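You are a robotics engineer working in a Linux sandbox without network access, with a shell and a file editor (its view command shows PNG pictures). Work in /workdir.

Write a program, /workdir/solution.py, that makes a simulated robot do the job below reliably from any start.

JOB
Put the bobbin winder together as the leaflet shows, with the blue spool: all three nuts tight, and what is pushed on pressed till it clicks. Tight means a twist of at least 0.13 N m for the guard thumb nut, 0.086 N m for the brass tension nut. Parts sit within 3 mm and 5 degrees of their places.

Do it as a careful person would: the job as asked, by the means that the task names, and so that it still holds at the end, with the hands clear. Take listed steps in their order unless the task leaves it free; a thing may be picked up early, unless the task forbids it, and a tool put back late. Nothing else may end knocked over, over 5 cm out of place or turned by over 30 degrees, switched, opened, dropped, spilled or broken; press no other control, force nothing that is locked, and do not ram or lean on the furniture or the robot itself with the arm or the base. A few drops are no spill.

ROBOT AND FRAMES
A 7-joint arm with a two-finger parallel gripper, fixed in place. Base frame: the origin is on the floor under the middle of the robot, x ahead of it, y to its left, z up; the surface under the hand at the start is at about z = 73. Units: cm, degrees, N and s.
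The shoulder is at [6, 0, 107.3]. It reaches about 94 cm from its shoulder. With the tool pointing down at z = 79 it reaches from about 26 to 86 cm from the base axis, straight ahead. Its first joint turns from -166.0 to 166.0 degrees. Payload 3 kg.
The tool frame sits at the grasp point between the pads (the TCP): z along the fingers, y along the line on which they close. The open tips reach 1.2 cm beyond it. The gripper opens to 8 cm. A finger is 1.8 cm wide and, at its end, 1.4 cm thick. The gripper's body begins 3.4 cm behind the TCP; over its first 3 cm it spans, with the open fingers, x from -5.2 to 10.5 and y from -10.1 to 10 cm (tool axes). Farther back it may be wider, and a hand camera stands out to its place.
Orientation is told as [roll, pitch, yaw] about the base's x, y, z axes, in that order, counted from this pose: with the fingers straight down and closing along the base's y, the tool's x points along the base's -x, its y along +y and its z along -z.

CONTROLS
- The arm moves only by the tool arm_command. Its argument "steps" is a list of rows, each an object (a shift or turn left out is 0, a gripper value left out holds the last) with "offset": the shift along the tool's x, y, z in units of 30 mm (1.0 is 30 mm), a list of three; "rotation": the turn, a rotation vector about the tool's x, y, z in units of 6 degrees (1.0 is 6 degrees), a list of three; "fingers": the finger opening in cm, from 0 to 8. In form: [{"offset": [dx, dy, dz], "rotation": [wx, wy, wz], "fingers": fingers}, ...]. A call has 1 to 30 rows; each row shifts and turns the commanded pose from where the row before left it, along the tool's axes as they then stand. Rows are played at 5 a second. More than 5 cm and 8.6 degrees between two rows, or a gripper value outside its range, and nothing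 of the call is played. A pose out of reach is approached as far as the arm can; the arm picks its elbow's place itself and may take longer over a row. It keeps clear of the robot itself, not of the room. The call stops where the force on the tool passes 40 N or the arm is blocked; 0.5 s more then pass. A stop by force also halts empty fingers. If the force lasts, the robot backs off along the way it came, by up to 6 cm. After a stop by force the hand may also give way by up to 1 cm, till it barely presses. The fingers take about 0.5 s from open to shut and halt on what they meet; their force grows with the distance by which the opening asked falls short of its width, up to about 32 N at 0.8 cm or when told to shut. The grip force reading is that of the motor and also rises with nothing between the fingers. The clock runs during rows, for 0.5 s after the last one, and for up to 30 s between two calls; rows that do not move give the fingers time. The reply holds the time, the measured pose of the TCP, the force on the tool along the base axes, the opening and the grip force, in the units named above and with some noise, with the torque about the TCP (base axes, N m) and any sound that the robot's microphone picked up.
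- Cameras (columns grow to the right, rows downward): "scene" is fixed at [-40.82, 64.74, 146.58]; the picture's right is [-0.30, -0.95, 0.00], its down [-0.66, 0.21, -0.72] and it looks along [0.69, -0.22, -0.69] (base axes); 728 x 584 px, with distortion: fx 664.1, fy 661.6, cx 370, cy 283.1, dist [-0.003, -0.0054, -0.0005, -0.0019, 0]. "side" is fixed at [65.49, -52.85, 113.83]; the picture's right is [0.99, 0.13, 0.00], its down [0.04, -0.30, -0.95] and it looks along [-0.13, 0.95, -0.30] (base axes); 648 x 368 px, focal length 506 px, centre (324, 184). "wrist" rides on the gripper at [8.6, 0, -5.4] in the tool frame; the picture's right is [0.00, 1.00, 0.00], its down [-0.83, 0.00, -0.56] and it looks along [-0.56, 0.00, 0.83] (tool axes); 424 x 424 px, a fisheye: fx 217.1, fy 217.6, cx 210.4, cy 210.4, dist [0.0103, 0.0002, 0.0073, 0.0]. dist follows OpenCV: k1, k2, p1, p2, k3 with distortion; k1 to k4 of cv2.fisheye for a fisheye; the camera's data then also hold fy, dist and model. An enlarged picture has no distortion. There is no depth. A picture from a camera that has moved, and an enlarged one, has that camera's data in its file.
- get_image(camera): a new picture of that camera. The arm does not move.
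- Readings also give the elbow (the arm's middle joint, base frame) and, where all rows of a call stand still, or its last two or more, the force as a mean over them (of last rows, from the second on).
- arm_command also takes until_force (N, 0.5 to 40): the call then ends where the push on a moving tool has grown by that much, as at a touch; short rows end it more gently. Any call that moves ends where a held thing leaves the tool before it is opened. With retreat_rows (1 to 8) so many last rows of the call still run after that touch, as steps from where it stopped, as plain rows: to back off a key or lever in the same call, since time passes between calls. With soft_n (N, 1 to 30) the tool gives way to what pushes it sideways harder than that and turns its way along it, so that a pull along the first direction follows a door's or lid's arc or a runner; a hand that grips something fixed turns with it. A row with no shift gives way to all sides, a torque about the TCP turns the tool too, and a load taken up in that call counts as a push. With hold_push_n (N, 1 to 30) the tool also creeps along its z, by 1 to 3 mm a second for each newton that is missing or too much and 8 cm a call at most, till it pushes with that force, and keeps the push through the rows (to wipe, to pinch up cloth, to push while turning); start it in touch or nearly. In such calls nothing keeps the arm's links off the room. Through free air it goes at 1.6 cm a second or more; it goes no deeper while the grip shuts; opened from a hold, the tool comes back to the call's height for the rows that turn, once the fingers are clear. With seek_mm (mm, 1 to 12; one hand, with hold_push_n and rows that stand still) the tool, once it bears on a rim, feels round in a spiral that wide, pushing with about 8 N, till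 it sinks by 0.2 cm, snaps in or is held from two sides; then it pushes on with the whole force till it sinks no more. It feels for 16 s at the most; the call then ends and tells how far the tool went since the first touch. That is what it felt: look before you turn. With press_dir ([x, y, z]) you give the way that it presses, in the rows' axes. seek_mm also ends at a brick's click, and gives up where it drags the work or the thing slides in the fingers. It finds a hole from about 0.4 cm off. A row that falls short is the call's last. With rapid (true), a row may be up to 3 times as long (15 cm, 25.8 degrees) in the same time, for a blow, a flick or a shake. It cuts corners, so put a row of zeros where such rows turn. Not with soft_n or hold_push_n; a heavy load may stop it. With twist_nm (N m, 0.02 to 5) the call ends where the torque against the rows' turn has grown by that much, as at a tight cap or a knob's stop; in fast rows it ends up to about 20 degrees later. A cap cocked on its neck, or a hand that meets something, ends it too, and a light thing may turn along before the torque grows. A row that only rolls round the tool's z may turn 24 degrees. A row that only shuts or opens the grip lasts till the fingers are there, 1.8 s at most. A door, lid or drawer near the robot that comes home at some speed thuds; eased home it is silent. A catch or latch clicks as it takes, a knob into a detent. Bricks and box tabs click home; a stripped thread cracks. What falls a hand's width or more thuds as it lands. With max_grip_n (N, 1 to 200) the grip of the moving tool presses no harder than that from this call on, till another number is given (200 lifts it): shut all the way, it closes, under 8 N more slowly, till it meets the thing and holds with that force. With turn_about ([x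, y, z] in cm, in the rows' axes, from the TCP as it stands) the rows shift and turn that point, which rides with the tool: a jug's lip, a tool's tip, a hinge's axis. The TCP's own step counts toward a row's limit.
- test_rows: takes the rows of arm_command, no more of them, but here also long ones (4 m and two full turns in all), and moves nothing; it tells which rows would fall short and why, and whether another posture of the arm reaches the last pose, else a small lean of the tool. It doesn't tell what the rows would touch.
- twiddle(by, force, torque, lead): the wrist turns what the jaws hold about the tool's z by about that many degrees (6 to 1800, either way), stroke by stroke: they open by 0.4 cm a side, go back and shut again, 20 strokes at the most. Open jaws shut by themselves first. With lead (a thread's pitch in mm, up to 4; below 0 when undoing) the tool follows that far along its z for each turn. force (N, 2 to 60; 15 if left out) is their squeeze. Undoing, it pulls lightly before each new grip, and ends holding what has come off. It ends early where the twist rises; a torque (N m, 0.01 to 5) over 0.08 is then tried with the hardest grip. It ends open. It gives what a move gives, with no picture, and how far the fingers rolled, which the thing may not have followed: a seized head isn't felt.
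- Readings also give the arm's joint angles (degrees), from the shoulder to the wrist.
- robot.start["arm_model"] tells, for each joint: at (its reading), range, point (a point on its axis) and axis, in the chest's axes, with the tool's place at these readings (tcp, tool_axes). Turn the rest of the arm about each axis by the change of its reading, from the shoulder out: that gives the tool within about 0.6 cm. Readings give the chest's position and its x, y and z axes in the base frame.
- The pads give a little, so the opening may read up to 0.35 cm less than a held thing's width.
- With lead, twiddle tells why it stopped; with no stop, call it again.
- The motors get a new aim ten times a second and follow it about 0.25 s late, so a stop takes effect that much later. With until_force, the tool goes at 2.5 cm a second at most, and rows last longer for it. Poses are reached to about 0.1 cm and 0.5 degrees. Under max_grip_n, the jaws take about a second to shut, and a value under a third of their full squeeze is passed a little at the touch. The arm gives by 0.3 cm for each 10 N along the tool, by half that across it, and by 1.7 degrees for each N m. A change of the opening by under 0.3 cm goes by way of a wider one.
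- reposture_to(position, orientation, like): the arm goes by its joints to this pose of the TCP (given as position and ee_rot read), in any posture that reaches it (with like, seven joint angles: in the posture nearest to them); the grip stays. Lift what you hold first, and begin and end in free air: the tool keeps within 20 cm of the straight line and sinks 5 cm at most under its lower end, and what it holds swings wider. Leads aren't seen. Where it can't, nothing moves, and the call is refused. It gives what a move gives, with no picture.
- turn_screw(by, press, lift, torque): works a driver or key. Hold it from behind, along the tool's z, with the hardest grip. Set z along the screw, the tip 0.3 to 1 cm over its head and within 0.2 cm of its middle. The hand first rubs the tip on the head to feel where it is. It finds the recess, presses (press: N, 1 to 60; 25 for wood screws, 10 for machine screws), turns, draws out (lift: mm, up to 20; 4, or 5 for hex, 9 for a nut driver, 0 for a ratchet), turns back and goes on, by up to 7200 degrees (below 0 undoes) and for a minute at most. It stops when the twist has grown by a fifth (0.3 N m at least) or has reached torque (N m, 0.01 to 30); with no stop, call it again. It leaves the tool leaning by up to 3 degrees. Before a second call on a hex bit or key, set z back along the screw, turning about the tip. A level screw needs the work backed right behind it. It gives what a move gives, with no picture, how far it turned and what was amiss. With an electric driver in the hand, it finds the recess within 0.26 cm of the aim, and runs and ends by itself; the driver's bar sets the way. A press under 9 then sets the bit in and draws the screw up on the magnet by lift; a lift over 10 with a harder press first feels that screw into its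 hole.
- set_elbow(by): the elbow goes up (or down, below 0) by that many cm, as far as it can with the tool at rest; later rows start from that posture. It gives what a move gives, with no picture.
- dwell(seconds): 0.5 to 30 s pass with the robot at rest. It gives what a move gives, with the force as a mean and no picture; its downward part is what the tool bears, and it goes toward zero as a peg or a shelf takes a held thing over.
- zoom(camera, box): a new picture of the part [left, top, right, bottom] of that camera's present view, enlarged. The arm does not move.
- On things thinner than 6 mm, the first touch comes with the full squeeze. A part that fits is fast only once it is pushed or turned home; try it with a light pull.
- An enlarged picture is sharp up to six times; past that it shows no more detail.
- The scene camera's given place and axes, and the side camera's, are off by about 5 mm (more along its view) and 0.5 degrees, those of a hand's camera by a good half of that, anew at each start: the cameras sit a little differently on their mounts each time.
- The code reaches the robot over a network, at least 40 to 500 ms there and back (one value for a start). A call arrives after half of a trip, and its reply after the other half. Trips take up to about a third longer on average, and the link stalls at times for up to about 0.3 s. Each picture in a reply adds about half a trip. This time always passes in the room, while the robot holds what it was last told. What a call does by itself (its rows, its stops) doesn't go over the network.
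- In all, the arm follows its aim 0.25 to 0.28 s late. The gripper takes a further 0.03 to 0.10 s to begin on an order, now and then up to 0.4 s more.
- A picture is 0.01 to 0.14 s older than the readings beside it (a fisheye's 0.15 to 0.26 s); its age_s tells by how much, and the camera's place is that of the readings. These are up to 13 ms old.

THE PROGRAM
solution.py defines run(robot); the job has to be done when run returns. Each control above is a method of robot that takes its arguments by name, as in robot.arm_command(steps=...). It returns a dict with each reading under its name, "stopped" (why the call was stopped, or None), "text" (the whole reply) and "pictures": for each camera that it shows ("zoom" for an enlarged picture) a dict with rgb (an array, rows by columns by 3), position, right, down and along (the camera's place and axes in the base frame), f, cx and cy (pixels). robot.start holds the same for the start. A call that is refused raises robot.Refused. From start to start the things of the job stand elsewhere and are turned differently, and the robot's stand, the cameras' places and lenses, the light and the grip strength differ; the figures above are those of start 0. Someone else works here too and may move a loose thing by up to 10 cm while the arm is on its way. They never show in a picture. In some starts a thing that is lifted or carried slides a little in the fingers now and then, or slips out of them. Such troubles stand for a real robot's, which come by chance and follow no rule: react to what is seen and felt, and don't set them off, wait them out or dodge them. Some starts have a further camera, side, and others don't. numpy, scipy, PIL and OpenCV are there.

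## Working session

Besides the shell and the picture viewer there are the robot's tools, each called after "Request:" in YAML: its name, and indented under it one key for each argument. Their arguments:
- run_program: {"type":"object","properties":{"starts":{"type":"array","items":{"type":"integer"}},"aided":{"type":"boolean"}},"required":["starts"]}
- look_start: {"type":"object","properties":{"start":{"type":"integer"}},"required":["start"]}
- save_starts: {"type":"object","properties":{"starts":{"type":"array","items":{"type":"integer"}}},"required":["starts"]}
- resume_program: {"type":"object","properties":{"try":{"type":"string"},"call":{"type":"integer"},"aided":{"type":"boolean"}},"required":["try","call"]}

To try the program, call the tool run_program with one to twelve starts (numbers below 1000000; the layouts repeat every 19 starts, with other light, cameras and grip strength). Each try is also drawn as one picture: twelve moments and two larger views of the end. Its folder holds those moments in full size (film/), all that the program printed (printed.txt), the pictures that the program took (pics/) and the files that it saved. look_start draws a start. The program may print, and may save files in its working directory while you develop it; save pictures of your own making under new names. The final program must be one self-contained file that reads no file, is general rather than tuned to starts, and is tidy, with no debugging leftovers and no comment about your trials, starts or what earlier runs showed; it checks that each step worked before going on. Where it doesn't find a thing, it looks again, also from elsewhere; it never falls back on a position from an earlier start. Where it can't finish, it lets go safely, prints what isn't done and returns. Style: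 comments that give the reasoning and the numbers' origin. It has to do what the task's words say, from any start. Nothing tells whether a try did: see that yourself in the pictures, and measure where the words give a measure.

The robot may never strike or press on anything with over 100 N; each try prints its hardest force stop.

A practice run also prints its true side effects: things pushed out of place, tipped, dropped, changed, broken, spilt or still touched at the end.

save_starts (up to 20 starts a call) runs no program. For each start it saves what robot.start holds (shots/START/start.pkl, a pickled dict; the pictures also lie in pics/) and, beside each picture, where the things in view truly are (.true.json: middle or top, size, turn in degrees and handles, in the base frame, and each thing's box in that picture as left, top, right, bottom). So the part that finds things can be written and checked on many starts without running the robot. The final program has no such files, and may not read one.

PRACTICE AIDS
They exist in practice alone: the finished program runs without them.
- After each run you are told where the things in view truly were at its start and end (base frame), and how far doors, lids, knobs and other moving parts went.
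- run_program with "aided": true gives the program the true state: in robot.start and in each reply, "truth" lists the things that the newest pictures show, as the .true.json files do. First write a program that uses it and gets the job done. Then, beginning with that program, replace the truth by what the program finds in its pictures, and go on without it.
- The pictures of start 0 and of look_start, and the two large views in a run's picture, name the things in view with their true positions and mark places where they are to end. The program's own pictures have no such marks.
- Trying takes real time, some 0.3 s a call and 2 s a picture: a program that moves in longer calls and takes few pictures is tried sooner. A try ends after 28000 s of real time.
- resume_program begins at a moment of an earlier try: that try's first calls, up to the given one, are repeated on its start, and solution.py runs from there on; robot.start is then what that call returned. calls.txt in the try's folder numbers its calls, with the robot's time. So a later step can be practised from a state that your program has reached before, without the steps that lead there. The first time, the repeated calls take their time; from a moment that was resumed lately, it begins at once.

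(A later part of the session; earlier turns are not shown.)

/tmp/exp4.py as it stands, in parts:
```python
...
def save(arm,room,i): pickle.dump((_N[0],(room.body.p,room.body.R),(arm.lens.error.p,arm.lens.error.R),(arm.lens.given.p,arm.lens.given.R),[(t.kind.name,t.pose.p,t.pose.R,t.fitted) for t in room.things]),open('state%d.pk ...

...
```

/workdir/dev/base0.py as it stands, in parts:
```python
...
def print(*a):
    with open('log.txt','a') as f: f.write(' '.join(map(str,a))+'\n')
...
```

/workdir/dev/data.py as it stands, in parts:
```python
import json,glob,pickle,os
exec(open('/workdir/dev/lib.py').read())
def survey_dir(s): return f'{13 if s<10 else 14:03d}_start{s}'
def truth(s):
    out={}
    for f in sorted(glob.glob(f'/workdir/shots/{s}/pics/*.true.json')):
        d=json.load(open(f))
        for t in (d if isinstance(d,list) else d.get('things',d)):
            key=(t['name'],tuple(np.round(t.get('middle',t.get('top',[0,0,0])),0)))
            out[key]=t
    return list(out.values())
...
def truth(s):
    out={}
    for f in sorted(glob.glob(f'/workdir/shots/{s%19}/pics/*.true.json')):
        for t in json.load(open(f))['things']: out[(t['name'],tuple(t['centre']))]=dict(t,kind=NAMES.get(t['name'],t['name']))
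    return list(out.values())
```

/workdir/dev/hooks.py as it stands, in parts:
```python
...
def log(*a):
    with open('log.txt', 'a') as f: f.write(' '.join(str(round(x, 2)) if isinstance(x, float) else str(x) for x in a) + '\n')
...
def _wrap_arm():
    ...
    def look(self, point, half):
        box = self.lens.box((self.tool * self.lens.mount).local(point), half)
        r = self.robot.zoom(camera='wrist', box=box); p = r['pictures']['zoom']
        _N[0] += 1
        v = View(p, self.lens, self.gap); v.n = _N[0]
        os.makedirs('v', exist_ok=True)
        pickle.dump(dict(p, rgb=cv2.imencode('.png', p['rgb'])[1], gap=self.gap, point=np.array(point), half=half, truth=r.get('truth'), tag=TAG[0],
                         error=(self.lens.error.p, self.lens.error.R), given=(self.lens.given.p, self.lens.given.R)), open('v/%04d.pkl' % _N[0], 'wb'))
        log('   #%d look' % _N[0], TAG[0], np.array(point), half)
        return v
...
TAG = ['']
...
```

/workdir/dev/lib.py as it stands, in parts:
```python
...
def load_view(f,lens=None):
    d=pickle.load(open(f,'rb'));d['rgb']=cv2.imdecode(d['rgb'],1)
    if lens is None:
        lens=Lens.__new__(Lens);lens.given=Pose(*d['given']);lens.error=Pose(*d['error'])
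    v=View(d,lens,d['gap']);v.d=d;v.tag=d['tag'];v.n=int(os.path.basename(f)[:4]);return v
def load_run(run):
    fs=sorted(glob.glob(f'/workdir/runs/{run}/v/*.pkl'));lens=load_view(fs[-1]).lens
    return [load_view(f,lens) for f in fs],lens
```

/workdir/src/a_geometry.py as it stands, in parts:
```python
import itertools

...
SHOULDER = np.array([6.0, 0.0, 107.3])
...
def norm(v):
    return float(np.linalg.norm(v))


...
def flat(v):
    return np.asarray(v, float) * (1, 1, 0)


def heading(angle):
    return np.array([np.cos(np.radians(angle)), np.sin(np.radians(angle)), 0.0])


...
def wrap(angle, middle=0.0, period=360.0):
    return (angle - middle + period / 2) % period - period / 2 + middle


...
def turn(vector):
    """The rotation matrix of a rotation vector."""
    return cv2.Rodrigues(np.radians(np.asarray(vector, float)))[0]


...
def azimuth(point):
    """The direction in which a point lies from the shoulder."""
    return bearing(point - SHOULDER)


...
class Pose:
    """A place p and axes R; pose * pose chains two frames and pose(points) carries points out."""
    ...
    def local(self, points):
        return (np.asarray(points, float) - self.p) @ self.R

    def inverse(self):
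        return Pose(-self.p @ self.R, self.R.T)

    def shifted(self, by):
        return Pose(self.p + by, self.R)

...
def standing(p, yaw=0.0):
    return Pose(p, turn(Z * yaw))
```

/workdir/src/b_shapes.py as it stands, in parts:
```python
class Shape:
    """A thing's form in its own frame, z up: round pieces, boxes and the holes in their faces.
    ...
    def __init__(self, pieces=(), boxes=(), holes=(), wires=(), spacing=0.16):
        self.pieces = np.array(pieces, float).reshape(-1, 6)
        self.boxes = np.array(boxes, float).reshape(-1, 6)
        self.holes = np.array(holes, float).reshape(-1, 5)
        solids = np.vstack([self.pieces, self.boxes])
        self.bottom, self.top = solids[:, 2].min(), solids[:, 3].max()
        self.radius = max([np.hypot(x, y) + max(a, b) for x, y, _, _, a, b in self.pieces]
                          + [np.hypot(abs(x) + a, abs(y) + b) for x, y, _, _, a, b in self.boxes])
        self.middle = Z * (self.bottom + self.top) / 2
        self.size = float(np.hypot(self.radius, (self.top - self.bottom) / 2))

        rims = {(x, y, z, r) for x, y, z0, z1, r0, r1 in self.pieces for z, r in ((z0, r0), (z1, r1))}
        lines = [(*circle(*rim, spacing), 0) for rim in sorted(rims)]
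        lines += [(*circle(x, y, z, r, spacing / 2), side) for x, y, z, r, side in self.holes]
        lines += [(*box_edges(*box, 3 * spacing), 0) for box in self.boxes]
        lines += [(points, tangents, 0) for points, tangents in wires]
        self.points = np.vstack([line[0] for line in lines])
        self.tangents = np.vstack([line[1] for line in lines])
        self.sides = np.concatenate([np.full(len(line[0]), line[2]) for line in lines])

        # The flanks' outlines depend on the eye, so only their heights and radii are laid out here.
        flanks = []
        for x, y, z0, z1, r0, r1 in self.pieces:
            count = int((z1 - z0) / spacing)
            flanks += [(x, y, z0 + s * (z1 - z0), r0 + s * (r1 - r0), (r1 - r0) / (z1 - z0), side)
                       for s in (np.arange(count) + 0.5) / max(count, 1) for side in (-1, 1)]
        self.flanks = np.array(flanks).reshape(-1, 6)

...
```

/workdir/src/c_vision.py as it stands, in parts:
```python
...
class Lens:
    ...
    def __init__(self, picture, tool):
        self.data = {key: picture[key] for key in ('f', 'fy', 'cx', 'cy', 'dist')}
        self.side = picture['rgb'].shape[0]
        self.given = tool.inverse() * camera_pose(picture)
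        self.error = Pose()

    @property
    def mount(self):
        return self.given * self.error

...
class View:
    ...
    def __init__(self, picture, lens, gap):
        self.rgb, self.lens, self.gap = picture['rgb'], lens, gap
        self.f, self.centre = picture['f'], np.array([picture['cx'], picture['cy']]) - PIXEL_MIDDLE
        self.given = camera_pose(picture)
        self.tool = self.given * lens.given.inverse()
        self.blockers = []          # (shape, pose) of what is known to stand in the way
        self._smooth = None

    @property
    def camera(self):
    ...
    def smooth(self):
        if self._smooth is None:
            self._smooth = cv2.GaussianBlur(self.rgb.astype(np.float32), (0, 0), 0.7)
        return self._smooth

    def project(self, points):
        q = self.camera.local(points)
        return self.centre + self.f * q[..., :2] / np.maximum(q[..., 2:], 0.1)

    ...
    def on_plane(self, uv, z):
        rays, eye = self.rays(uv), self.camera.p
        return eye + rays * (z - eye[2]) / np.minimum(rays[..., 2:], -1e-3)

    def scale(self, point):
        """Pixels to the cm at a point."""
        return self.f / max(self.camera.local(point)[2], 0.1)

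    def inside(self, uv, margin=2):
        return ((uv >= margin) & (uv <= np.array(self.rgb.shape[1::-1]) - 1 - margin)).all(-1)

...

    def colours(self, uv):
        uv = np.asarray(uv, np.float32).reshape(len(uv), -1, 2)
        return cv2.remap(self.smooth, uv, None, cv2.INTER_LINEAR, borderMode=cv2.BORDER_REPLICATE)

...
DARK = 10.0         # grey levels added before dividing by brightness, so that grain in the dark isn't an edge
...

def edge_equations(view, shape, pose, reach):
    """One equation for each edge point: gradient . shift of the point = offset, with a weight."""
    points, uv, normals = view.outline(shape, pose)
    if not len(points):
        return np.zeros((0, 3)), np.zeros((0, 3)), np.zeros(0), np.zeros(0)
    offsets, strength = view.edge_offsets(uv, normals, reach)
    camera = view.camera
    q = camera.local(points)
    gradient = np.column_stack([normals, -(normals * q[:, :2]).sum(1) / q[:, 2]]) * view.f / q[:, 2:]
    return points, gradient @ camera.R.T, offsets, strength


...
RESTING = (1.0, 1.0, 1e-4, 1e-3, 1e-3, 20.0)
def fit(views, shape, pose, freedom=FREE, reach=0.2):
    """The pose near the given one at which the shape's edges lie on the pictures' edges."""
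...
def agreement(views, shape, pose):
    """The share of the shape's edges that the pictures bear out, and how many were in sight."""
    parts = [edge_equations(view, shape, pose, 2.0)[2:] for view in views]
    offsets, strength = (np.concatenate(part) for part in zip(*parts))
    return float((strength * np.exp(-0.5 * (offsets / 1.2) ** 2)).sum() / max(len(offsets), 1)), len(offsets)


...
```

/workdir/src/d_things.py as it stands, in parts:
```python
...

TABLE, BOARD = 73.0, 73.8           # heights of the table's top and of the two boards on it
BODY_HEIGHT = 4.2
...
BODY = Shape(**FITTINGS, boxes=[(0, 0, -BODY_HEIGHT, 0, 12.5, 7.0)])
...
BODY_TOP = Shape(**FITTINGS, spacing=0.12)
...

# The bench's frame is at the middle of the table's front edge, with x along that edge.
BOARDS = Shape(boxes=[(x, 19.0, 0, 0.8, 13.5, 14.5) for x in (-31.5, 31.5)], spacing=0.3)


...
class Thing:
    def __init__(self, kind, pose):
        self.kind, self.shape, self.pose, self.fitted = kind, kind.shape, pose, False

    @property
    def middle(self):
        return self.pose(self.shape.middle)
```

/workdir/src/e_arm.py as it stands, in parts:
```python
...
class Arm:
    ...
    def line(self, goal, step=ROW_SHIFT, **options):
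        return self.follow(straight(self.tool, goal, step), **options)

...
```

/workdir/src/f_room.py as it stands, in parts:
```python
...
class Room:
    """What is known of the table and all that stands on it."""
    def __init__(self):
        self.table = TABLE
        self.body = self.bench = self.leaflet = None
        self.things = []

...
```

View /tmp/o.png

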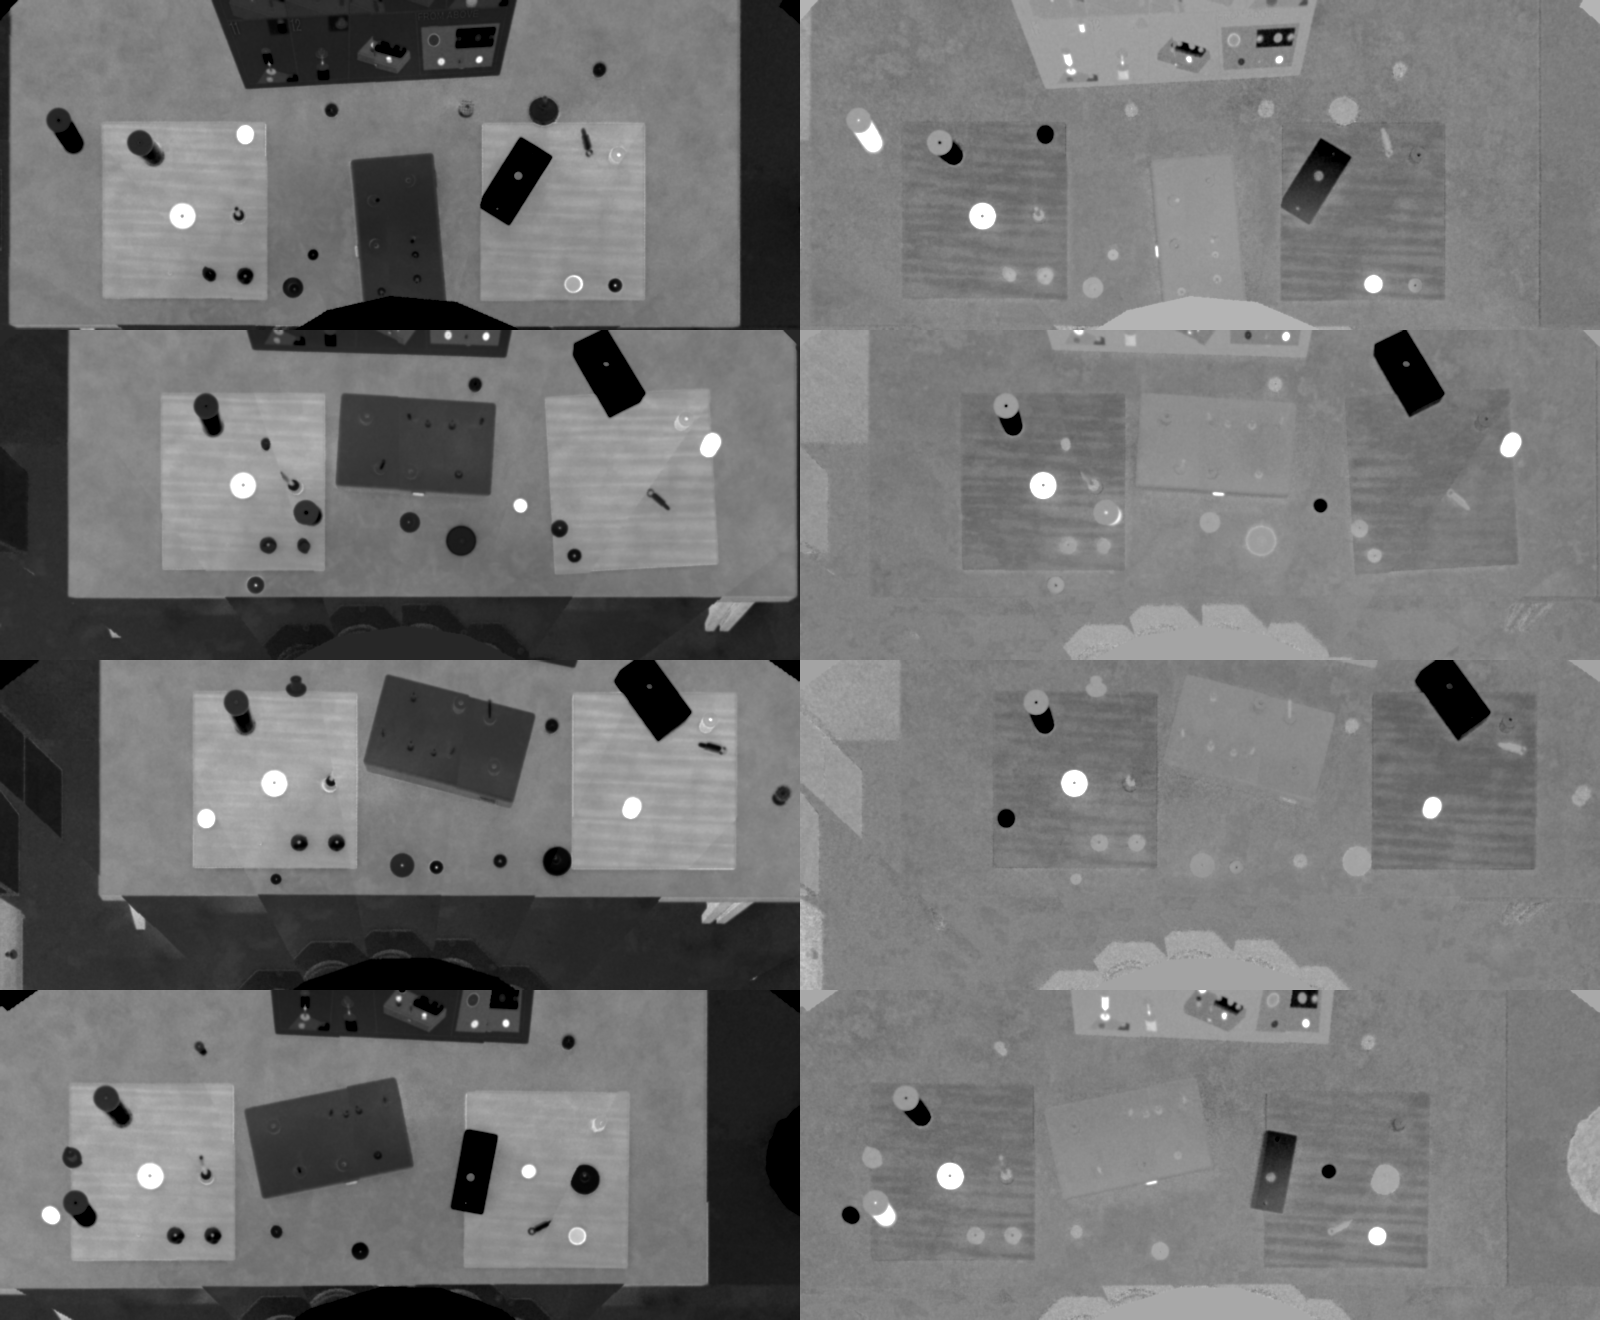

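```bash
cd /workdir && cat > /tmp/p1.py <<'EOF'
exec(open('/workdir/dev/data.py').read())
import time
def tints(rgb):
    r,g,b=np.moveaxis(np.log(rgb+5),-1,0)
    return np.stack([r-b,r+b-2*g],-1)
CELL=.3
class Plan:
    def __init__(self,views,middle,half):
        self.views=views
        t=np.arange(-half,half+CELL/2,CELL);self.corner=np.array([middle[0]-half,middle[1]-half,0])
        self.points=np.stack([*np.meshgrid(middle[0]+t,middle[1]+t),np.zeros((len(t),len(t)))],-1).astype(np.float32)
    def draw(self,picture,z):
        total=count=0
        for v in self.views:
            uv=v.project(self.points+Z*z).astype(np.float32);seen=v.inside(uv)
            total=total+cv2.remap(picture(v),uv,None,cv2.INTER_LINEAR)*seen;count=count+seen
        return np.where(count>0,total/np.maximum(count,1),np.nan).astype(np.float32)
    def match(self,image,patches,yaws):
        n=len(image);c=(n-1)/2;best=np.full((n,n),-1,np.float32);at=np.zeros((n,n),np.float32)
        for yaw in yaws:
            M=cv2.getRotationMatrix2D((c,c),yaw,1);im=cv2.warpAffine(image,M,(n,n),borderValue=.5);score=0
            blur={}
            for x,y,a,b,w in patches:
                if (a,b) not in blur: blur[a,b]=cv2.blur(im,(int(a/CELL)*2+1,int(b/CELL)*2+1))
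                score=score+w*np.roll(blur[a,b],(-round(y/CELL),-round(x/CELL)),(0,1))
            score=cv2.warpAffine(score,M,(n,n),flags=cv2.WARP_INVERSE_MAP|cv2.INTER_LINEAR)
            at[score>best]=yaw;best=np.maximum(best,score)
        return best,at
def frame(a,b,w=1.):
    return [(s*(a+t*w),0,w,b,-t/4) for s in(-1,1) for t in (-1,1)]+[(0,s*(b+t*w),a,w,-t/4) for s in(-1,1) for t in (-1,1)]
from PIL import Image
ims=[]
for s in map(int,sys.argv[1:]):
    vs,lens=load_run(survey_dir(s));t0=time.time()
    mid=np.mean([v.d['point'] for v in vs],0)
    wood=np.median(np.vstack([tints(v.smooth[::8,::8]).reshape(-1,2) for v in vs[4:12]]),0)
    plan=Plan(vs,mid,75)
    for v in vs: v.t=tints(v.smooth)-wood.astype(np.float32)
    W=plan.draw(lambda v:v.t[...,0],73.8);W2=plan.draw(lambda v:v.t[...,0],77.2)
    out=[]
    im=np.nan_to_num(np.clip(W/.15,0,1),nan=.5)
    sc,at=plan.match(im,frame(13.5,14.5),np.arange(0,180,2.))
    for k in range(3):
        i=np.unravel_index(sc.argmax(),sc.shape);out.append((round(float(sc[i]),2),plan.points[i][:2].round(1),at[i]));sc[np.linalg.norm(plan.points-plan.points[i],axis=-1)<25]=-1
    im2=np.nan_to_num(np.clip(-W2/.2,0,1),nan=.5)
    sc,at=plan.match(im2,frame(12.5,7),np.arange(0,180,2.))
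    for k in range(2):
        i=np.unravel_index(sc.argmax(),sc.shape);out.append((round(float(sc[i]),2),plan.points[i][:2].round(1),at[i]));sc[np.linalg.norm(plan.points-plan.points[i],axis=-1)<10]=-1
    im3=np.nan_to_num(np.clip(-W/.2,0,1),nan=.5)
    sc,at=plan.match(im3,[(0,1,21,1,.5),(0,-1,21,1,-.5),(-20,1,1,1,.25),(20,1,1,1,.25),(-23.5,1,1.5,1,-.25),(23.5,1,1.5,1,-.25)],np.arange(0,360,2.))
    for k in range(2):
        i=np.unravel_index(sc.argmax(),sc.shape);out.append((round(float(sc[i]),2),plan.points[i][:2].round(1),at[i]));sc[np.linalg.norm(plan.points-plan.points[i],axis=-1)<10]=-1
    b=[t for t in truth(s) if t['kind']=='body'][0]
    print(s,wood,'%.1fs'%(time.time()-t0),' '.join('%s %s %d |'%o for o in out),b['centre'][:2],b['yaw']%180)
    ims.append(np.hstack([im,im2,im3])[::-1]*255)
Image.fromarray(np.vstack(ims[:2]).astype(np.uint8)).save('/tmp/o.png')
EOF
python3 /tmp/p1.py 0 1 2 3 4 5 6 7 8 9 10 11 12 13 14 15 16 17 18
```

```text
0 [ 0.255 -0.117] 3.1s 0.39 [77.4 12.2] 134 | 0.39 [11.1 76.4] 44 | 0.33 [-30.6  82.1] 110 | 0.41 [-5.4 91.7] 16 | 0.33 [-14.7  97.7] 134 | 0.61 [-38.7  66.2] 64 | 0.6 [-33.9  76.7] 60 | [46.3, 46.0] 149.0
1 [ 0.431 -0.094] 2.6s 0.56 [ 4.3 69.5] 134 | 0.4 [52. 23.] 134 | 0.18 [  8.5 104. ] 128 | 0.86 [31.3 45.5] 54 | 0.42 [48.1 62.6] 128 | 0.87 [37.9 67.7] 306 | 0.54 [67.3 63.8] 38 | [31.5, 45.8] 54.0
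2 [ 0.542 -0.168] 2.8s 0.58 [14.8 60.7] 134 | 0.56 [59.2 16. ] 134 | 0.16 [67.9 98.8] 6 | 0.58 [37.  32.8] 50 | 0.41 [-18.8  81.4] 112 | 0.87 [52.  53.5] 318 | 0.58 [-9.8 98.2] 200 | [37.0, 32.8] 50.0
3 [ 0.363 -0.094] 2.8s 0.47 [65.7 23.9] 136 | 0.41 [18.3 71. ] 134 | 0.18 [ 19.8 103.4] 28 | 0.69 [31.8 49.4] 46 | 0.45 [72.  60.5] 36 | 0.83 [55.5 66.5] 306 | 0.57 [12.9 50. ] 140 | [31.7, 49.7] 46.0
4 [ 0.452 -0.163] 2.7s 0.46 [74.  21.6] 136 | 0.33 [28.4 69.3] 144 | 0.22 [-30.1  85.5] 106 | 0.89 [48.8 40.2] 126 | 0.44 [68.  68.1] 132 | 0.81 [70.7 59.1] 308 | 0.66 [37.7 42.9] 310 | [48.7, 40.1] 126.0
5 [ 0.441 -0.12 ] 2.2s 0.52 [52.  62.6] 86 | 0.34 [52.3 -0.1] 90 | 0.19 [60.7 86.9] 8 | 0.88 [53.5 29.9] 90 | 0.45 [88.  11.3] 6 | 0.83 [75.4 24.2] 280 | 0.66 [61.6 27.8] 94 | [53.6, 30.2] 91.0
6 [ 0.314 -0.109] 2.3s 0.52 [74.2 14.9] 138 | 0.5 [28.6 60.5] 136 | 0.16 [41.5 99.2] 106 | 0.89 [52.3 44. ] 132 | 0.39 [56.8 68.9] 136 | 0.86 [59.8 59.6] 314 | 0.53 [65.5 25.4] 356 | [52.5, 44.1] 132.0
7 [ 0.422 -0.132] 2.1s 0.56 [15.2 66.5] 134 | 0.51 [59. 23.] 134 | 0.16 [ 47.  100.7] 108 | 0.81 [38.  39.2] 32 | 0.45 [-10.9  85.4] 22 | 0.86 [61.4 52.4] 332 | 0.55 [-5.2 60.5] 136 | [38.2, 39.5] 32.0
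8 [ 0.456 -0.15 ] 2.5s 0.61 [57.5 22.6] 132 | 0.57 [15.2 67.9] 136 | 0.18 [ 19.1 101.2] 30 | 0.84 [43.1 41.8] 44 | 0.42 [59.9 56.8] 124 | 0.79 [50.  62.5] 304 | 0.59 [23.9 43. ] 314 | [43.0, 42.2] 44.0
9 [ 0.311 -0.144] 2.2s 0.53 [29.1 67.5] 134 | 0.41 [73.2 23.1] 134 | 0.18 [31.5 99.3] 28 | 0.89 [49.8 43.8] 48 | 0.4 [80.7 47.7] 126 | 0.8 [72.3 52.2] 308 | 0.61 [50.7 33.9] 50 | [49.7, 44.2] 49.0
10 [ 0.419 -0.139] 2.1s 0.54 [20.  62.2] 138 | 0.48 [64.4 21.7] 134 | 0.16 [ 35.9 101.5] 114 | 0.8 [44.3 34.9] 42 | 0.46 [57.5 58.3] 132 | 0.87 [47.6 61.6] 312 | 0.57 [-6.7 99.4] 196 | [44.2, 35.2] 41.0
11 [ 0.489 -0.114] 2.3s 0.56 [36.3 60.3] 134 | 0.53 [80.4 15.9] 136 | 0.18 [109.8  19.2] 58 | 0.87 [60.  43.5] 120 | 0.44 [81.3 51. ] 120 | 0.73 [72.9 56.4] 302 | 0.58 [59.7  9.6] 134 | [60.1, 44.0] 121.0
12 [ 0.379 -0.119] 2.3s 0.58 [14.2 60.8] 136 | 0.47 [58.9 16.7] 136 | 0.16 [ 30.4 103.7] 116 | 0.84 [37.6 40.4] 158 | 0.41 [-20.9  81.8] 112 | 0.83 [51.1 53. ] 322 | 0.58 [-12.2  98. ] 202 | [38.1, 40.2] 158.0
13 [ 0.542 -0.129] 2.4s 0.51 [14.5 67.7] 134 | 0.51 [59.8 20.6] 134 | 0.17 [ 21.1 102.8] 124 | 0.87 [38.8 50. ] 148 | 0.49 [56.5 71.9] 50 | 0.85 [59.5 53.9] 312 | 0.62 [27.4 47.9] 334 | [39.2, 50.1] 146.0
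14 [ 0.461 -0.114] 2.3s 0.54 [73.6  9.4] 136 | 0.5 [31.  50.5] 136 | 0.17 [37.3 78.4] 14 | 0.88 [58.6 36.4] 140 | 0.48 [60.7 66.4] 54 | 0.88 [66.1 49. ] 322 | 0.64 [81.1 34.6] 30 | [58.4, 36.0] 139.0
15 [ 0.457 -0.128] 3.0s 0.51 [17.7 71.6] 130 | 0.51 [60.3 27.5] 140 | 0.15 [33.3 99.2] 110 | 0.82 [44.1 56.6] 130 | 0.4 [-12.9  89. ] 20 | 0.79 [61.2 61.4] 328 | 0.54 [46.5 68.6] 128 | [44.5, 57.0] 128.0
16 [ 0.411 -0.139] 3.1s 0.57 [ 5.5 66.8] 134 | 0.39 [52.3 23.9] 136 | 0.17 [71.2 98.6] 8 | 0.83 [32.2 47.3] 128 | 0.41 [-20.9  57.8] 134 | 0.73 [43.3 64.7] 310 | 0.71 [43.  45.2] 126 | [32.4, 46.9] 126.0
17 [ 0.353 -0.116] 2.9s 0.58 [69.2 26.8] 136 | 0.52 [25.1 70.9] 136 | 0.16 [71.3 96.7] 4 | 0.79 [51.8 55.6] 144 | 0.41 [59.6 74.2] 136 | 0.64 [62.9 65.5] 314 | 0.56 [-10.9  85.6] 324 | [52.4, 56.2] 143.0
18 [ 0.528 -0.191] 2.9s 0.5 [20.1 61.2] 136 | 0.49 [65.1 15.3] 132 | 0.16 [53.7 97.2] 10 | 0.84 [46.2 44.4] 136 | 0.39 [71.4 50.4] 132 | 0.88 [61.8 54. ] 314 | 0.59 [-4.5 98.7] 198 | [46.2, 44.7] 136.0
```

```bash
cd /workdir && python3 - <<'EOF'
import re
p='src/c_vision.py';s=open(p).read()
s=s.replace("""        self.error = Pose()

    @property
    def mount""","""        self.error = Pose()
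        self.wood = np.zeros(2, np.float32)     # the table's tint under this camera's colour cast

    @property
    def mount""")
s=s.replace("""        self._smooth = None

""","\n")
s=s.replace("""    @property
    def smooth(self):
        if self._smooth is None:
            self._smooth = cv2.GaussianBlur(self.rgb.astype(np.float32), (0, 0), 0.7)
        return self._smooth
""","""    @functools.cached_property
    def smooth(self):
        return cv2.GaussianBlur(self.rgb.astype(np.float32), (0, 0), 0.7)

    @functools.cached_property
    def tint(self):
        return tints(self.smooth) - self.lens.wood

    @functools.cached_property
    def shade(self):
        \"\"\"The log of each pixel's brightness over that of the wood round it.\"\"\"
        level = np.log(self.smooth.mean(2) + DARK)
        wood = (off_wood(self.tint) < 0.08).astype(np.float32)
        size = (int(self.scale(self.on_plane(np.array(level.shape) / 2, TABLE)) * 2.5) * 2 + 1,) * 2
        usual = (level * wood).sum() / max(wood.sum(), 1.0)
        return level - (cv2.blur(level * wood, size) + 0.01 * usual) / (cv2.blur(wood, size) + 0.01)

    @functools.cached_property
    def foreign(self):
        \"\"\"From 0 to 1, how plainly each pixel shows something other than wood. Polished steel mirrors
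        the wood's tint, but is much darker or brighter than a shadow or the grain makes it.\"\"\"
        return np.clip(np.maximum((off_wood(self.tint) - 0.07) / 0.1, (np.abs(self.shade) - 0.22) / 0.2), 0, 1)
""")
s=s.replace("""    def colours(self, uv):""","""    def silhouette(self, shape, pose, corner=(0, 0), size=None):
        \"\"\"The mask of the pixels that a shape covers, in the whole picture or a window of it.\"\"\"
        mask = np.zeros(size or self.rgb.shape[:2], np.uint8)
        for hull in shape.hulls:
            uv = np.clip(self.project(pose(hull)) - corner, -2000, 2000)
            cv2.fillConvexPoly(mask, cv2.convexHull(np.int32(uv * 16)), 1, shift=4)
        return mask

    def colours(self, uv):""")
s=s.replace("""def edge_equations(""","""def tints(rgb):
    \"\"\"Log ratios of red to blue (warmth) and of both to green (purple); shadows leave them alone.\"\"\"
    r, g, b = np.moveaxis(np.log(rgb + DARK / 2), -1, 0)
    return np.stack([r - b, r + b - 2 * g], -1)


BOARD_TINT = np.array([0.2, -0.07], np.float32)     # the boards' darkest grain, counted from the table's tint


def off_wood(tint):
    \"\"\"How far tints are from the range between the table's and the boards'.\"\"\"
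    along = np.clip(tint @ BOARD_TINT / (BOARD_TINT @ BOARD_TINT), 0, 1)
    return np.linalg.norm(tint - along[..., None] * BOARD_TINT, axis=-1)


def edge_equations(""",1)
open(p,'w').write(s)
p='src/a_geometry.py';s=open(p).read()
s=s.replace("import itertools","import functools\nimport itertools")
open(p,'w').write(s)
p='src/b_shapes.py';s=open(p).read()
s=s.replace("""        rims = {""","""        ring = np.array([heading(a) for a in range(0, 360, 18)])
        self.hulls = [np.vstack([(x, y, z0) + r0 * ring, (x, y, z1) + r1 * ring]) for x, y, z0, z1, r0, r1 in self.pieces]
        self.hulls += [np.array(list(itertools.product((x - a, x + a), (y - b, y + b), (z0, z1))))
                       for x, y, z0, z1, a, b in self.boxes]

        rims = {""")
open(p,'w').write(s)
p='src/d_things.py';s=open(p).read()
s=s.replace("""# The bench's frame is at the middle of the table's front edge, with x along that edge.
BOARDS = Shape(boxes=[(x, 19.0, 0, 0.8, 13.5, 14.5) for x in (-31.5, 31.5)], spacing=0.3)
""","""TABLE_SIZE = (61.0, 25.0)           # half the table's length, and half the depth of its near part
BOARD_SIZE = (13.5, 14.5)
BOARD = Shape(boxes=[(0, 0, -0.8, 0, *BOARD_SIZE)], spacing=0.2)
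LEAFLET = Shape(boxes=[(0, 0.1, 0, 30.2, 21.0, 0.1)], spacing=0.2)
LEAFLET_LEAN = Pose((0, 0, 0), turn(-30 * X))
""").replace("TABLE, BOARD = 73.0, 73.8           # heights of the table's top and of the two boards on it","TABLE = 73.0                        # the table's height as the task gives it")
open(p,'w').write(s)
p='dev/lib.py';s=open(p).read()
s=s.replace("lens.error=Pose(*d['error'])","lens.error=Pose(*d['error']);lens.wood=d.get('wood',np.zeros(2,np.float32))")
open(p,'w').write(s)
p='dev/hooks.py';s=open(p).read()
s=s.replace("tag=TAG[0],","tag=TAG[0], wood=self.lens.wood,")
open(p,'w').write(s)
EOF
cat > src/g_search.py <<'EOF'
# ----------------------------------------------------------------------------------------------
# Finding the table, the boards, the leaflet and the body.
# ----------------------------------------------------------------------------------------------

CELL = 0.3


def table_tint(views):
    """Wood is warmer than the floor, the leaflet and the body, and the table is the paler two thirds of it."""
    tint = np.vstack([tints(view.smooth[::6, ::6]).reshape(-1, 2) for view in views])
    split = tint[:, 0].mean()
    for _ in range(10):
        split = (np.median(tint[tint[:, 0] > split, 0]) + np.median(tint[tint[:, 0] <= split, 0])) / 2
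    wood = tint[tint[:, 0] > split]
    return np.median(wood[wood[:, 0] < np.percentile(wood[:, 0], 67)], axis=0)


class Plan:
    """The pictures laid out as a map, seen from above."""

    def __init__(self, views, middle, half):
        ticks = np.arange(-half, half + CELL / 2, CELL)
        self.views = views
        self.points = np.stack([*np.meshgrid(middle[0] + ticks, middle[1] + ticks), np.zeros((len(ticks),) * 2)], -1)

    def draw(self, layers, z, unseen):
        """The mean of one layer for each view, on the plane at height z; NaN in a layer counts as not seen."""
        total, count = np.zeros((2, *self.points.shape[:2]), np.float32)
        for view, layer in zip(self.views, layers):
            uv = view.project(self.points + Z * z).astype(np.float32)
            values = cv2.remap(layer, uv, None, cv2.INTER_LINEAR)
            seen = view.inside(uv) & ~np.isnan(values)
            total[seen] += values[seen]
            count += seen
        return np.where(count > 0, total / np.maximum(count, 1), np.float32(unseen))

    def rectangle(self, image, size, yaws, allowed=True, open_back=False):
        """The place of the rectangle with these half sizes that stands out best from its surroundings.
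        Its weakest side counts as much as all of them, so a long edge or a corner won't do."""
        count = len(image)
        a, b = (round(half / CELL) for half in size)
        strip = round(0.9 / CELL)
        best = -np.inf, None
        for yaw in yaws:
            matrix = cv2.getRotationMatrix2D(((count - 1) / 2,) * 2, float(yaw), 1)
            turned = cv2.warpAffine(image, matrix, (count, count), borderValue=0.5)
            sides = []
            for axis, half, box in ((1, a, (2 * strip + 1, 2 * b + 1)), (0, b, (2 * a + 1, 2 * strip + 1))):
                mean = cv2.blur(turned, box)
                sides += [np.roll(mean, -side * (half - strip), axis) - np.roll(mean, -side * (half + strip), axis)
                          for side in (-1, 1)]
            sides = sides[:3] if open_back else sides
            score = (sum(sides) / len(sides) + np.minimum.reduce(sides)) / 2
            score = cv2.warpAffine(score, matrix, (count, count), flags=cv2.WARP_INVERSE_MAP) * allowed
            cell = np.unravel_index(score.argmax(), score.shape)
            best = max(best, (score[cell], standing(self.points[cell], yaw)), key=lambda found: found[0])
        return best


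def within(pose, size, points, margin=0.0):
    """Which points lie over a rectangle with these half sizes, grown by a margin."""
    return (np.abs(pose.local(points)[..., :2]) < np.add(size, margin)).all(-1)


def coolness(view):
    """1 for the floor, the leaflet and the body, whose warmth is 0.2 or more under the table's; 0 for wood."""
    return np.clip(view.tint[..., 0] / -0.2, 0, 1)


def find_furniture(room, views, facing):
    """Places the table, the boards and the leaflet. The table lies roughly in the direction `facing`."""
    plan = Plan(views, flat(SHOULDER) + 55 * heading(facing), 80)
    cool = plan.draw(map(coolness, views), room.level, 0.5)
    score, room.table = plan.rectangle(1 - cool, TABLE_SIZE, facing - 90 + np.arange(-45, 45), open_back=True)
    scores = [score]
    on_table = within(room.table, TABLE_SIZE, plan.points, 10.0)

    score, pose = plan.rectangle(cool, (21.0, 1.2), room.table.yaw + np.arange(-45, 45, 1.5), on_table, open_back=True)
    room.leaflet = fit(views, LEAFLET, Pose(pose((0, -1.2, room.level)), pose.R) * LEAFLET_LEAN, RESTING, 0.7)
    scores += [score]

    warm = plan.draw([np.clip(view.tint[..., 0] / 0.12, 0, 1) for view in views], room.level + 0.8, 0.5)
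    side = room.table.local(plan.points)[..., 0]
    room.boards = []
    for half in (side < 0, side > 0):
        score, pose = plan.rectangle(warm, BOARD_SIZE, room.table.yaw + np.arange(-30, 30, 1.5), on_table & half)
        room.boards.append(fit(views, BOARD, pose.shifted(Z * (room.level + 0.8)), RESTING, 0.7))
        scores += [score]
    return scores


def find_body(room, views, middle, half):
    plan = Plan(views, middle, half)
    cool = plan.draw(map(coolness, views), room.level + BODY_HEIGHT, 0.5)
    in_front = (room.leaflet * LEAFLET_LEAN.inverse()).local(plan.points)
    allowed = within(room.table, TABLE_SIZE, plan.points) & ((in_front[..., 1] < 0) | (np.abs(in_front[..., 0]) > 21))
    score, pose = plan.rectangle(cool, (12.5, 7.0), np.arange(0, 180, 2), allowed)
    pose = pose.shifted(Z * (room.level + BODY_HEIGHT))
    ends = [fit(views, BODY, pose.turned(Z * way), RESTING, 0.6) for way in (0, 180)]
    ends = [fit(views, BODY_TOP, end, RESTING, 0.3) for end in ends]
    marks = [agreement(views, BODY_TOP, end)[0] for end in ends]
    return score, marks, ends[int(np.argmax(marks))]


EOF
sed -i 's/self.table = TABLE/self.level = TABLE/' src/f_room.py
cat > /tmp/p2.py <<'EOF'
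exec(open('/workdir/dev/data.py').read())
import time
R={}
for s in map(int,sys.argv[1:]):
    vs,lens=load_run(survey_dir(s));t0=time.time()
    facing=azimuth(np.mean([v.d['point'] for v in vs],0))
    lens.wood=table_tint(vs);room=Room()
    sc=find_furniture(room,vs,facing)
    s2,marks,room.body=find_body(room,vs,room.table.p,60)
    b=[t for t in truth(s) if t['kind']=='body'][0]
    L=room.boards[0]
    rel=[L.local(t['centre'])[:2].round(1).tolist() for t in truth(s) if t['kind'] in('tension disc','felt pad','spool pin')]
    print(s,lens.wood,'%.1fs'%(time.time()-t0),np.round(sc,2),'%.2f'%s2,np.round(marks,2),'err',(room.body.p-b['centre'])[:2].round(1),round(wrap(room.body.yaw-b['yaw'])),'tab %d'%room.table.yaw,[round(agreement(vs,sh,p)[0],2) for sh,p in [(LEAFLET,room.leaflet),(BOARD,L),(BOARD,room.boards[1])]],rel[0],rel[-1])
    R[s]=dict(wood=lens.wood,**{k:(p.p,p.R) for k,p in dict(table=room.table,leaflet=room.leaflet,body=room.body,b0=L,b1=room.boards[1]).items()})
pickle.dump(R,open('/tmp/furn.pkl','wb'))
EOF
python3 /tmp/p2.py $(seq 0 18)
```

```text
0 [ 0.456 -0.118] 3.9s [0.55 0.44 0.54 0.48] 0.65 [0.15 0.71] err [ 0.  -0.1] 0 tab -45 [0.88, 0.64, 0.73] [9.9, -10.5] [8.9, -1.0]
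1 [ 0.435 -0.093] 3.2s [0.55 0.63 0.53 0.42] 0.72 [0.66 0.14] err [-0.2 -0.2] 0 tab -44 [0.73, 0.76, 0.68] [9.9, -10.2] [8.9, -0.7]
2 [ 0.551 -0.168] 3.4s [0.6  0.67 0.56 0.56] 0.24 [0.13 0.67] err [ 0.  -0.2] 0 tab -45 [0.7, 0.76, 0.72] [9.8, -10.6] [8.9, -1.1]
3 [ 0.399 -0.098] 3.6s [0.62 0.66 0.47 0.45] 0.32 [0.13 0.7 ] err [ 0.1 -0.3] 1 tab -45 [0.88, 0.73, 0.81] [9.7, -10.6] [8.8, -1.2]
4 [ 0.511 -0.17 ] 3.1s [0.58 0.65 0.49 0.36] 0.67 [0.18 0.76] err [0.3 0.2] 0 tab -45 [0.89, 0.7, 0.78] [10.1, -10.8] [9.2, -1.3]
5 [ 0.452 -0.116] 3.2s [0.38 0.59 0.49 0.22] 0.71 [0.14 0.74] err [-0.1 -0.1] -1 tab -90 [0.94, 0.81, 0.72] [9.9, -10.6] [8.9, -1.1]
6 [ 0.337 -0.112] 2.9s [0.7  0.71 0.51 0.48] 0.72 [0.17 0.66] err [-0.2 -0.1] -1 tab -45 [0.84, 0.77, 0.66] [10.2, -10.3] [9.2, -0.8]
7 [ 0.431 -0.133] 2.8s [0.65 0.64 0.58 0.52] 0.65 [0.8  0.16] err [-0.1 -0.3] -1 tab -44 [0.78, 0.77, 0.71] [9.9, -10.5] [8.9, -0.9]
8 [ 0.468 -0.15 ] 2.8s [0.66 0.44 0.56 0.61] 0.69 [0.17 0.65] err [ 0.3 -0.1] 0 tab -45 [0.7, 0.67, 0.63] [9.9, -10.8] [8.8, -1.3]
9 [ 0.353 -0.143] 3.5s [0.64 0.48 0.57 0.31] 0.71 [0.72 0.18] err [ 0.2 -0.3] 0 tab -44 [0.89, 0.77, 0.71] [9.8, -10.6] [8.7, -1.0]
10 [ 0.428 -0.141] 2.8s [0.62 0.55 0.56 0.49] 0.62 [0.15 0.62] err [ 0.3 -0.2] 1 tab -45 [0.92, 0.54, 0.54] [9.6, -10.9] [8.7, -1.3]
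11 [ 0.517 -0.117] 3.0s [0.57 0.68 0.56 0.48] 0.65 [0.79 0.17] err [ 0.2 -0.2] 0 tab -45 [0.83, 0.85, 0.85] [9.8, -10.6] [8.8, -1.1]
12 [ 0.381 -0.118] 3.0s [0.56 0.66 0.56 0.39] 0.71 [0.72 0.15] err [-0.5  0.2] 1 tab -44 [0.6, 0.73, 0.67] [10.5, -10.2] [9.6, -0.7]
13 [ 0.559 -0.131] 3.5s [0.65 0.67 0.45 0.41] 0.69 [0.17 0.72] err [-0.2  0. ] 1 tab -44 [0.79, 0.81, 0.66] [10.3, -10.3] [9.3, -0.7]
14 [ 0.497 -0.123] 3.3s [0.64 0.64 0.5  0.52] 0.68 [0.12 0.72] err [0.1 0.3] 0 tab -44 [0.71, 0.87, 0.81] [10.2, -10.7] [9.3, -1.2]
15 [ 0.468 -0.126] 3.0s [0.63 0.69 0.45 0.53] 0.67 [0.18 0.73] err [-0.1 -0.2] 0 tab -45 [0.86, 0.85, 0.73] [10.0, -10.3] [9.0, -0.8]
16 [ 0.421 -0.139] 3.0s [0.53 0.62 0.55 0.42] 0.68 [0.22 0.68] err [-0.2  0.5] 0 tab -44 [0.71, 0.69, 0.55] [10.5, -10.4] [9.5, -0.9]
17 [ 0.372 -0.11 ] 3.2s [0.57 0.67 0.53 0.5 ] 0.61 [0.2  0.74] err [-0.4 -0.3] 0 tab -44 [0.96, 0.76, 0.75] [9.9, -10.1] [9.0, -0.7]
18 [ 0.538 -0.192] 3.6s [0.68 0.68 0.5  0.5 ] 0.69 [0.15 0.73] err [ 0.  -0.2] 0 tab -44 [0.93, 0.72, 0.71] [9.8, -10.5] [8.8, -1.1]
```

```bash
cd /workdir && cat > /tmp/p3.py <<'EOF'
exec(open('/workdir/dev/data.py').read())
from PIL import Image
R=pickle.load(open('/tmp/furn.pkl','rb'))
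rows=[]
for s in (11,17,5):
    vs,lens=load_run(survey_dir(s));r=R[s];row=[]
    for key in ('b0','b1'):
        B=Pose(*r[key]);k=14
        xs,ys=np.meshgrid(np.arange(-15,15,1/k),np.arange(16,-16,-1/k));P=B(np.stack([xs,ys,0*xs],-1))
        best=np.zeros(xs.shape);img=np.zeros(xs.shape+(3,),np.uint8)
        for v in vs:
            uv=v.project(P).astype(np.float32);w=v.inside(uv)/(1+np.linalg.norm(uv-212,axis=-1)/100)
            m=w>best;img[m]=cv2.remap(v.rgb,uv,None,cv2.INTER_LINEAR)[m];best[m]=w[m]
        for t in range(-14,15,2): cv2.line(img,((t+15)*k,0),((t+15)*k,6+6*(t%10==0)),(255,255,0));cv2.line(img,(0,(16-t)*k),(6+6*(t%10==0),(16-t)*k),(255,255,0))
        row.append(img)
    rows.append(np.vstack(row))
a=np.hstack(rows)
vs,lens=load_run('010_start12')
print([(v.n,v.tag) for v in vs][-30:])
Image.fromarray(a).save('/tmp/o.png')
EOF
python3 /tmp/p3.py; ls runs/010_start*/ runs/011_start*/ | head -40
```

```text
[(11, ''), (12, ''), (15, ''), (16, ''), (18, ''), (19, ''), (21, 'tension disc'), (23, 'tension disc'), (28, 'tension disc'), (30, 'tension disc'), (31, 'tension disc'), (37, 'tension disc'), (40, 'tension disc'), (42, 'tension disc'), (47, 'tension disc'), (49, 'tension disc'), (50, 'tension disc'), (56, 'tension disc'), (59, 'spring'), (61, 'spring'), (66, 'spring'), (68, 'spring'), (69, 'spring'), (75, 'spring'), (78, 'brass nut'), (80, 'brass nut'), (85, 'brass nut'), (87, 'brass nut'), (88, 'brass nut'), (152, 'brass nut')]
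runs/010_start12/:
calls.txt
film
film.png
log.txt
pics
printed.txt
solution.py
start.pkl
state10.pkl
state11.pkl
state16.pkl
state8.pkl
state9.pkl
v

runs/010_start3/:
calls.txt
film
film.png
log.txt
pics
printed.txt
solution.py
start.pkl
state0.pkl
v

runs/010_start31/:
calls.txt
film
film.png
log.txt
pics
printed.txt
solution.py
start.pkl
state16.pkl
state2.pkl
state3.pkl
```

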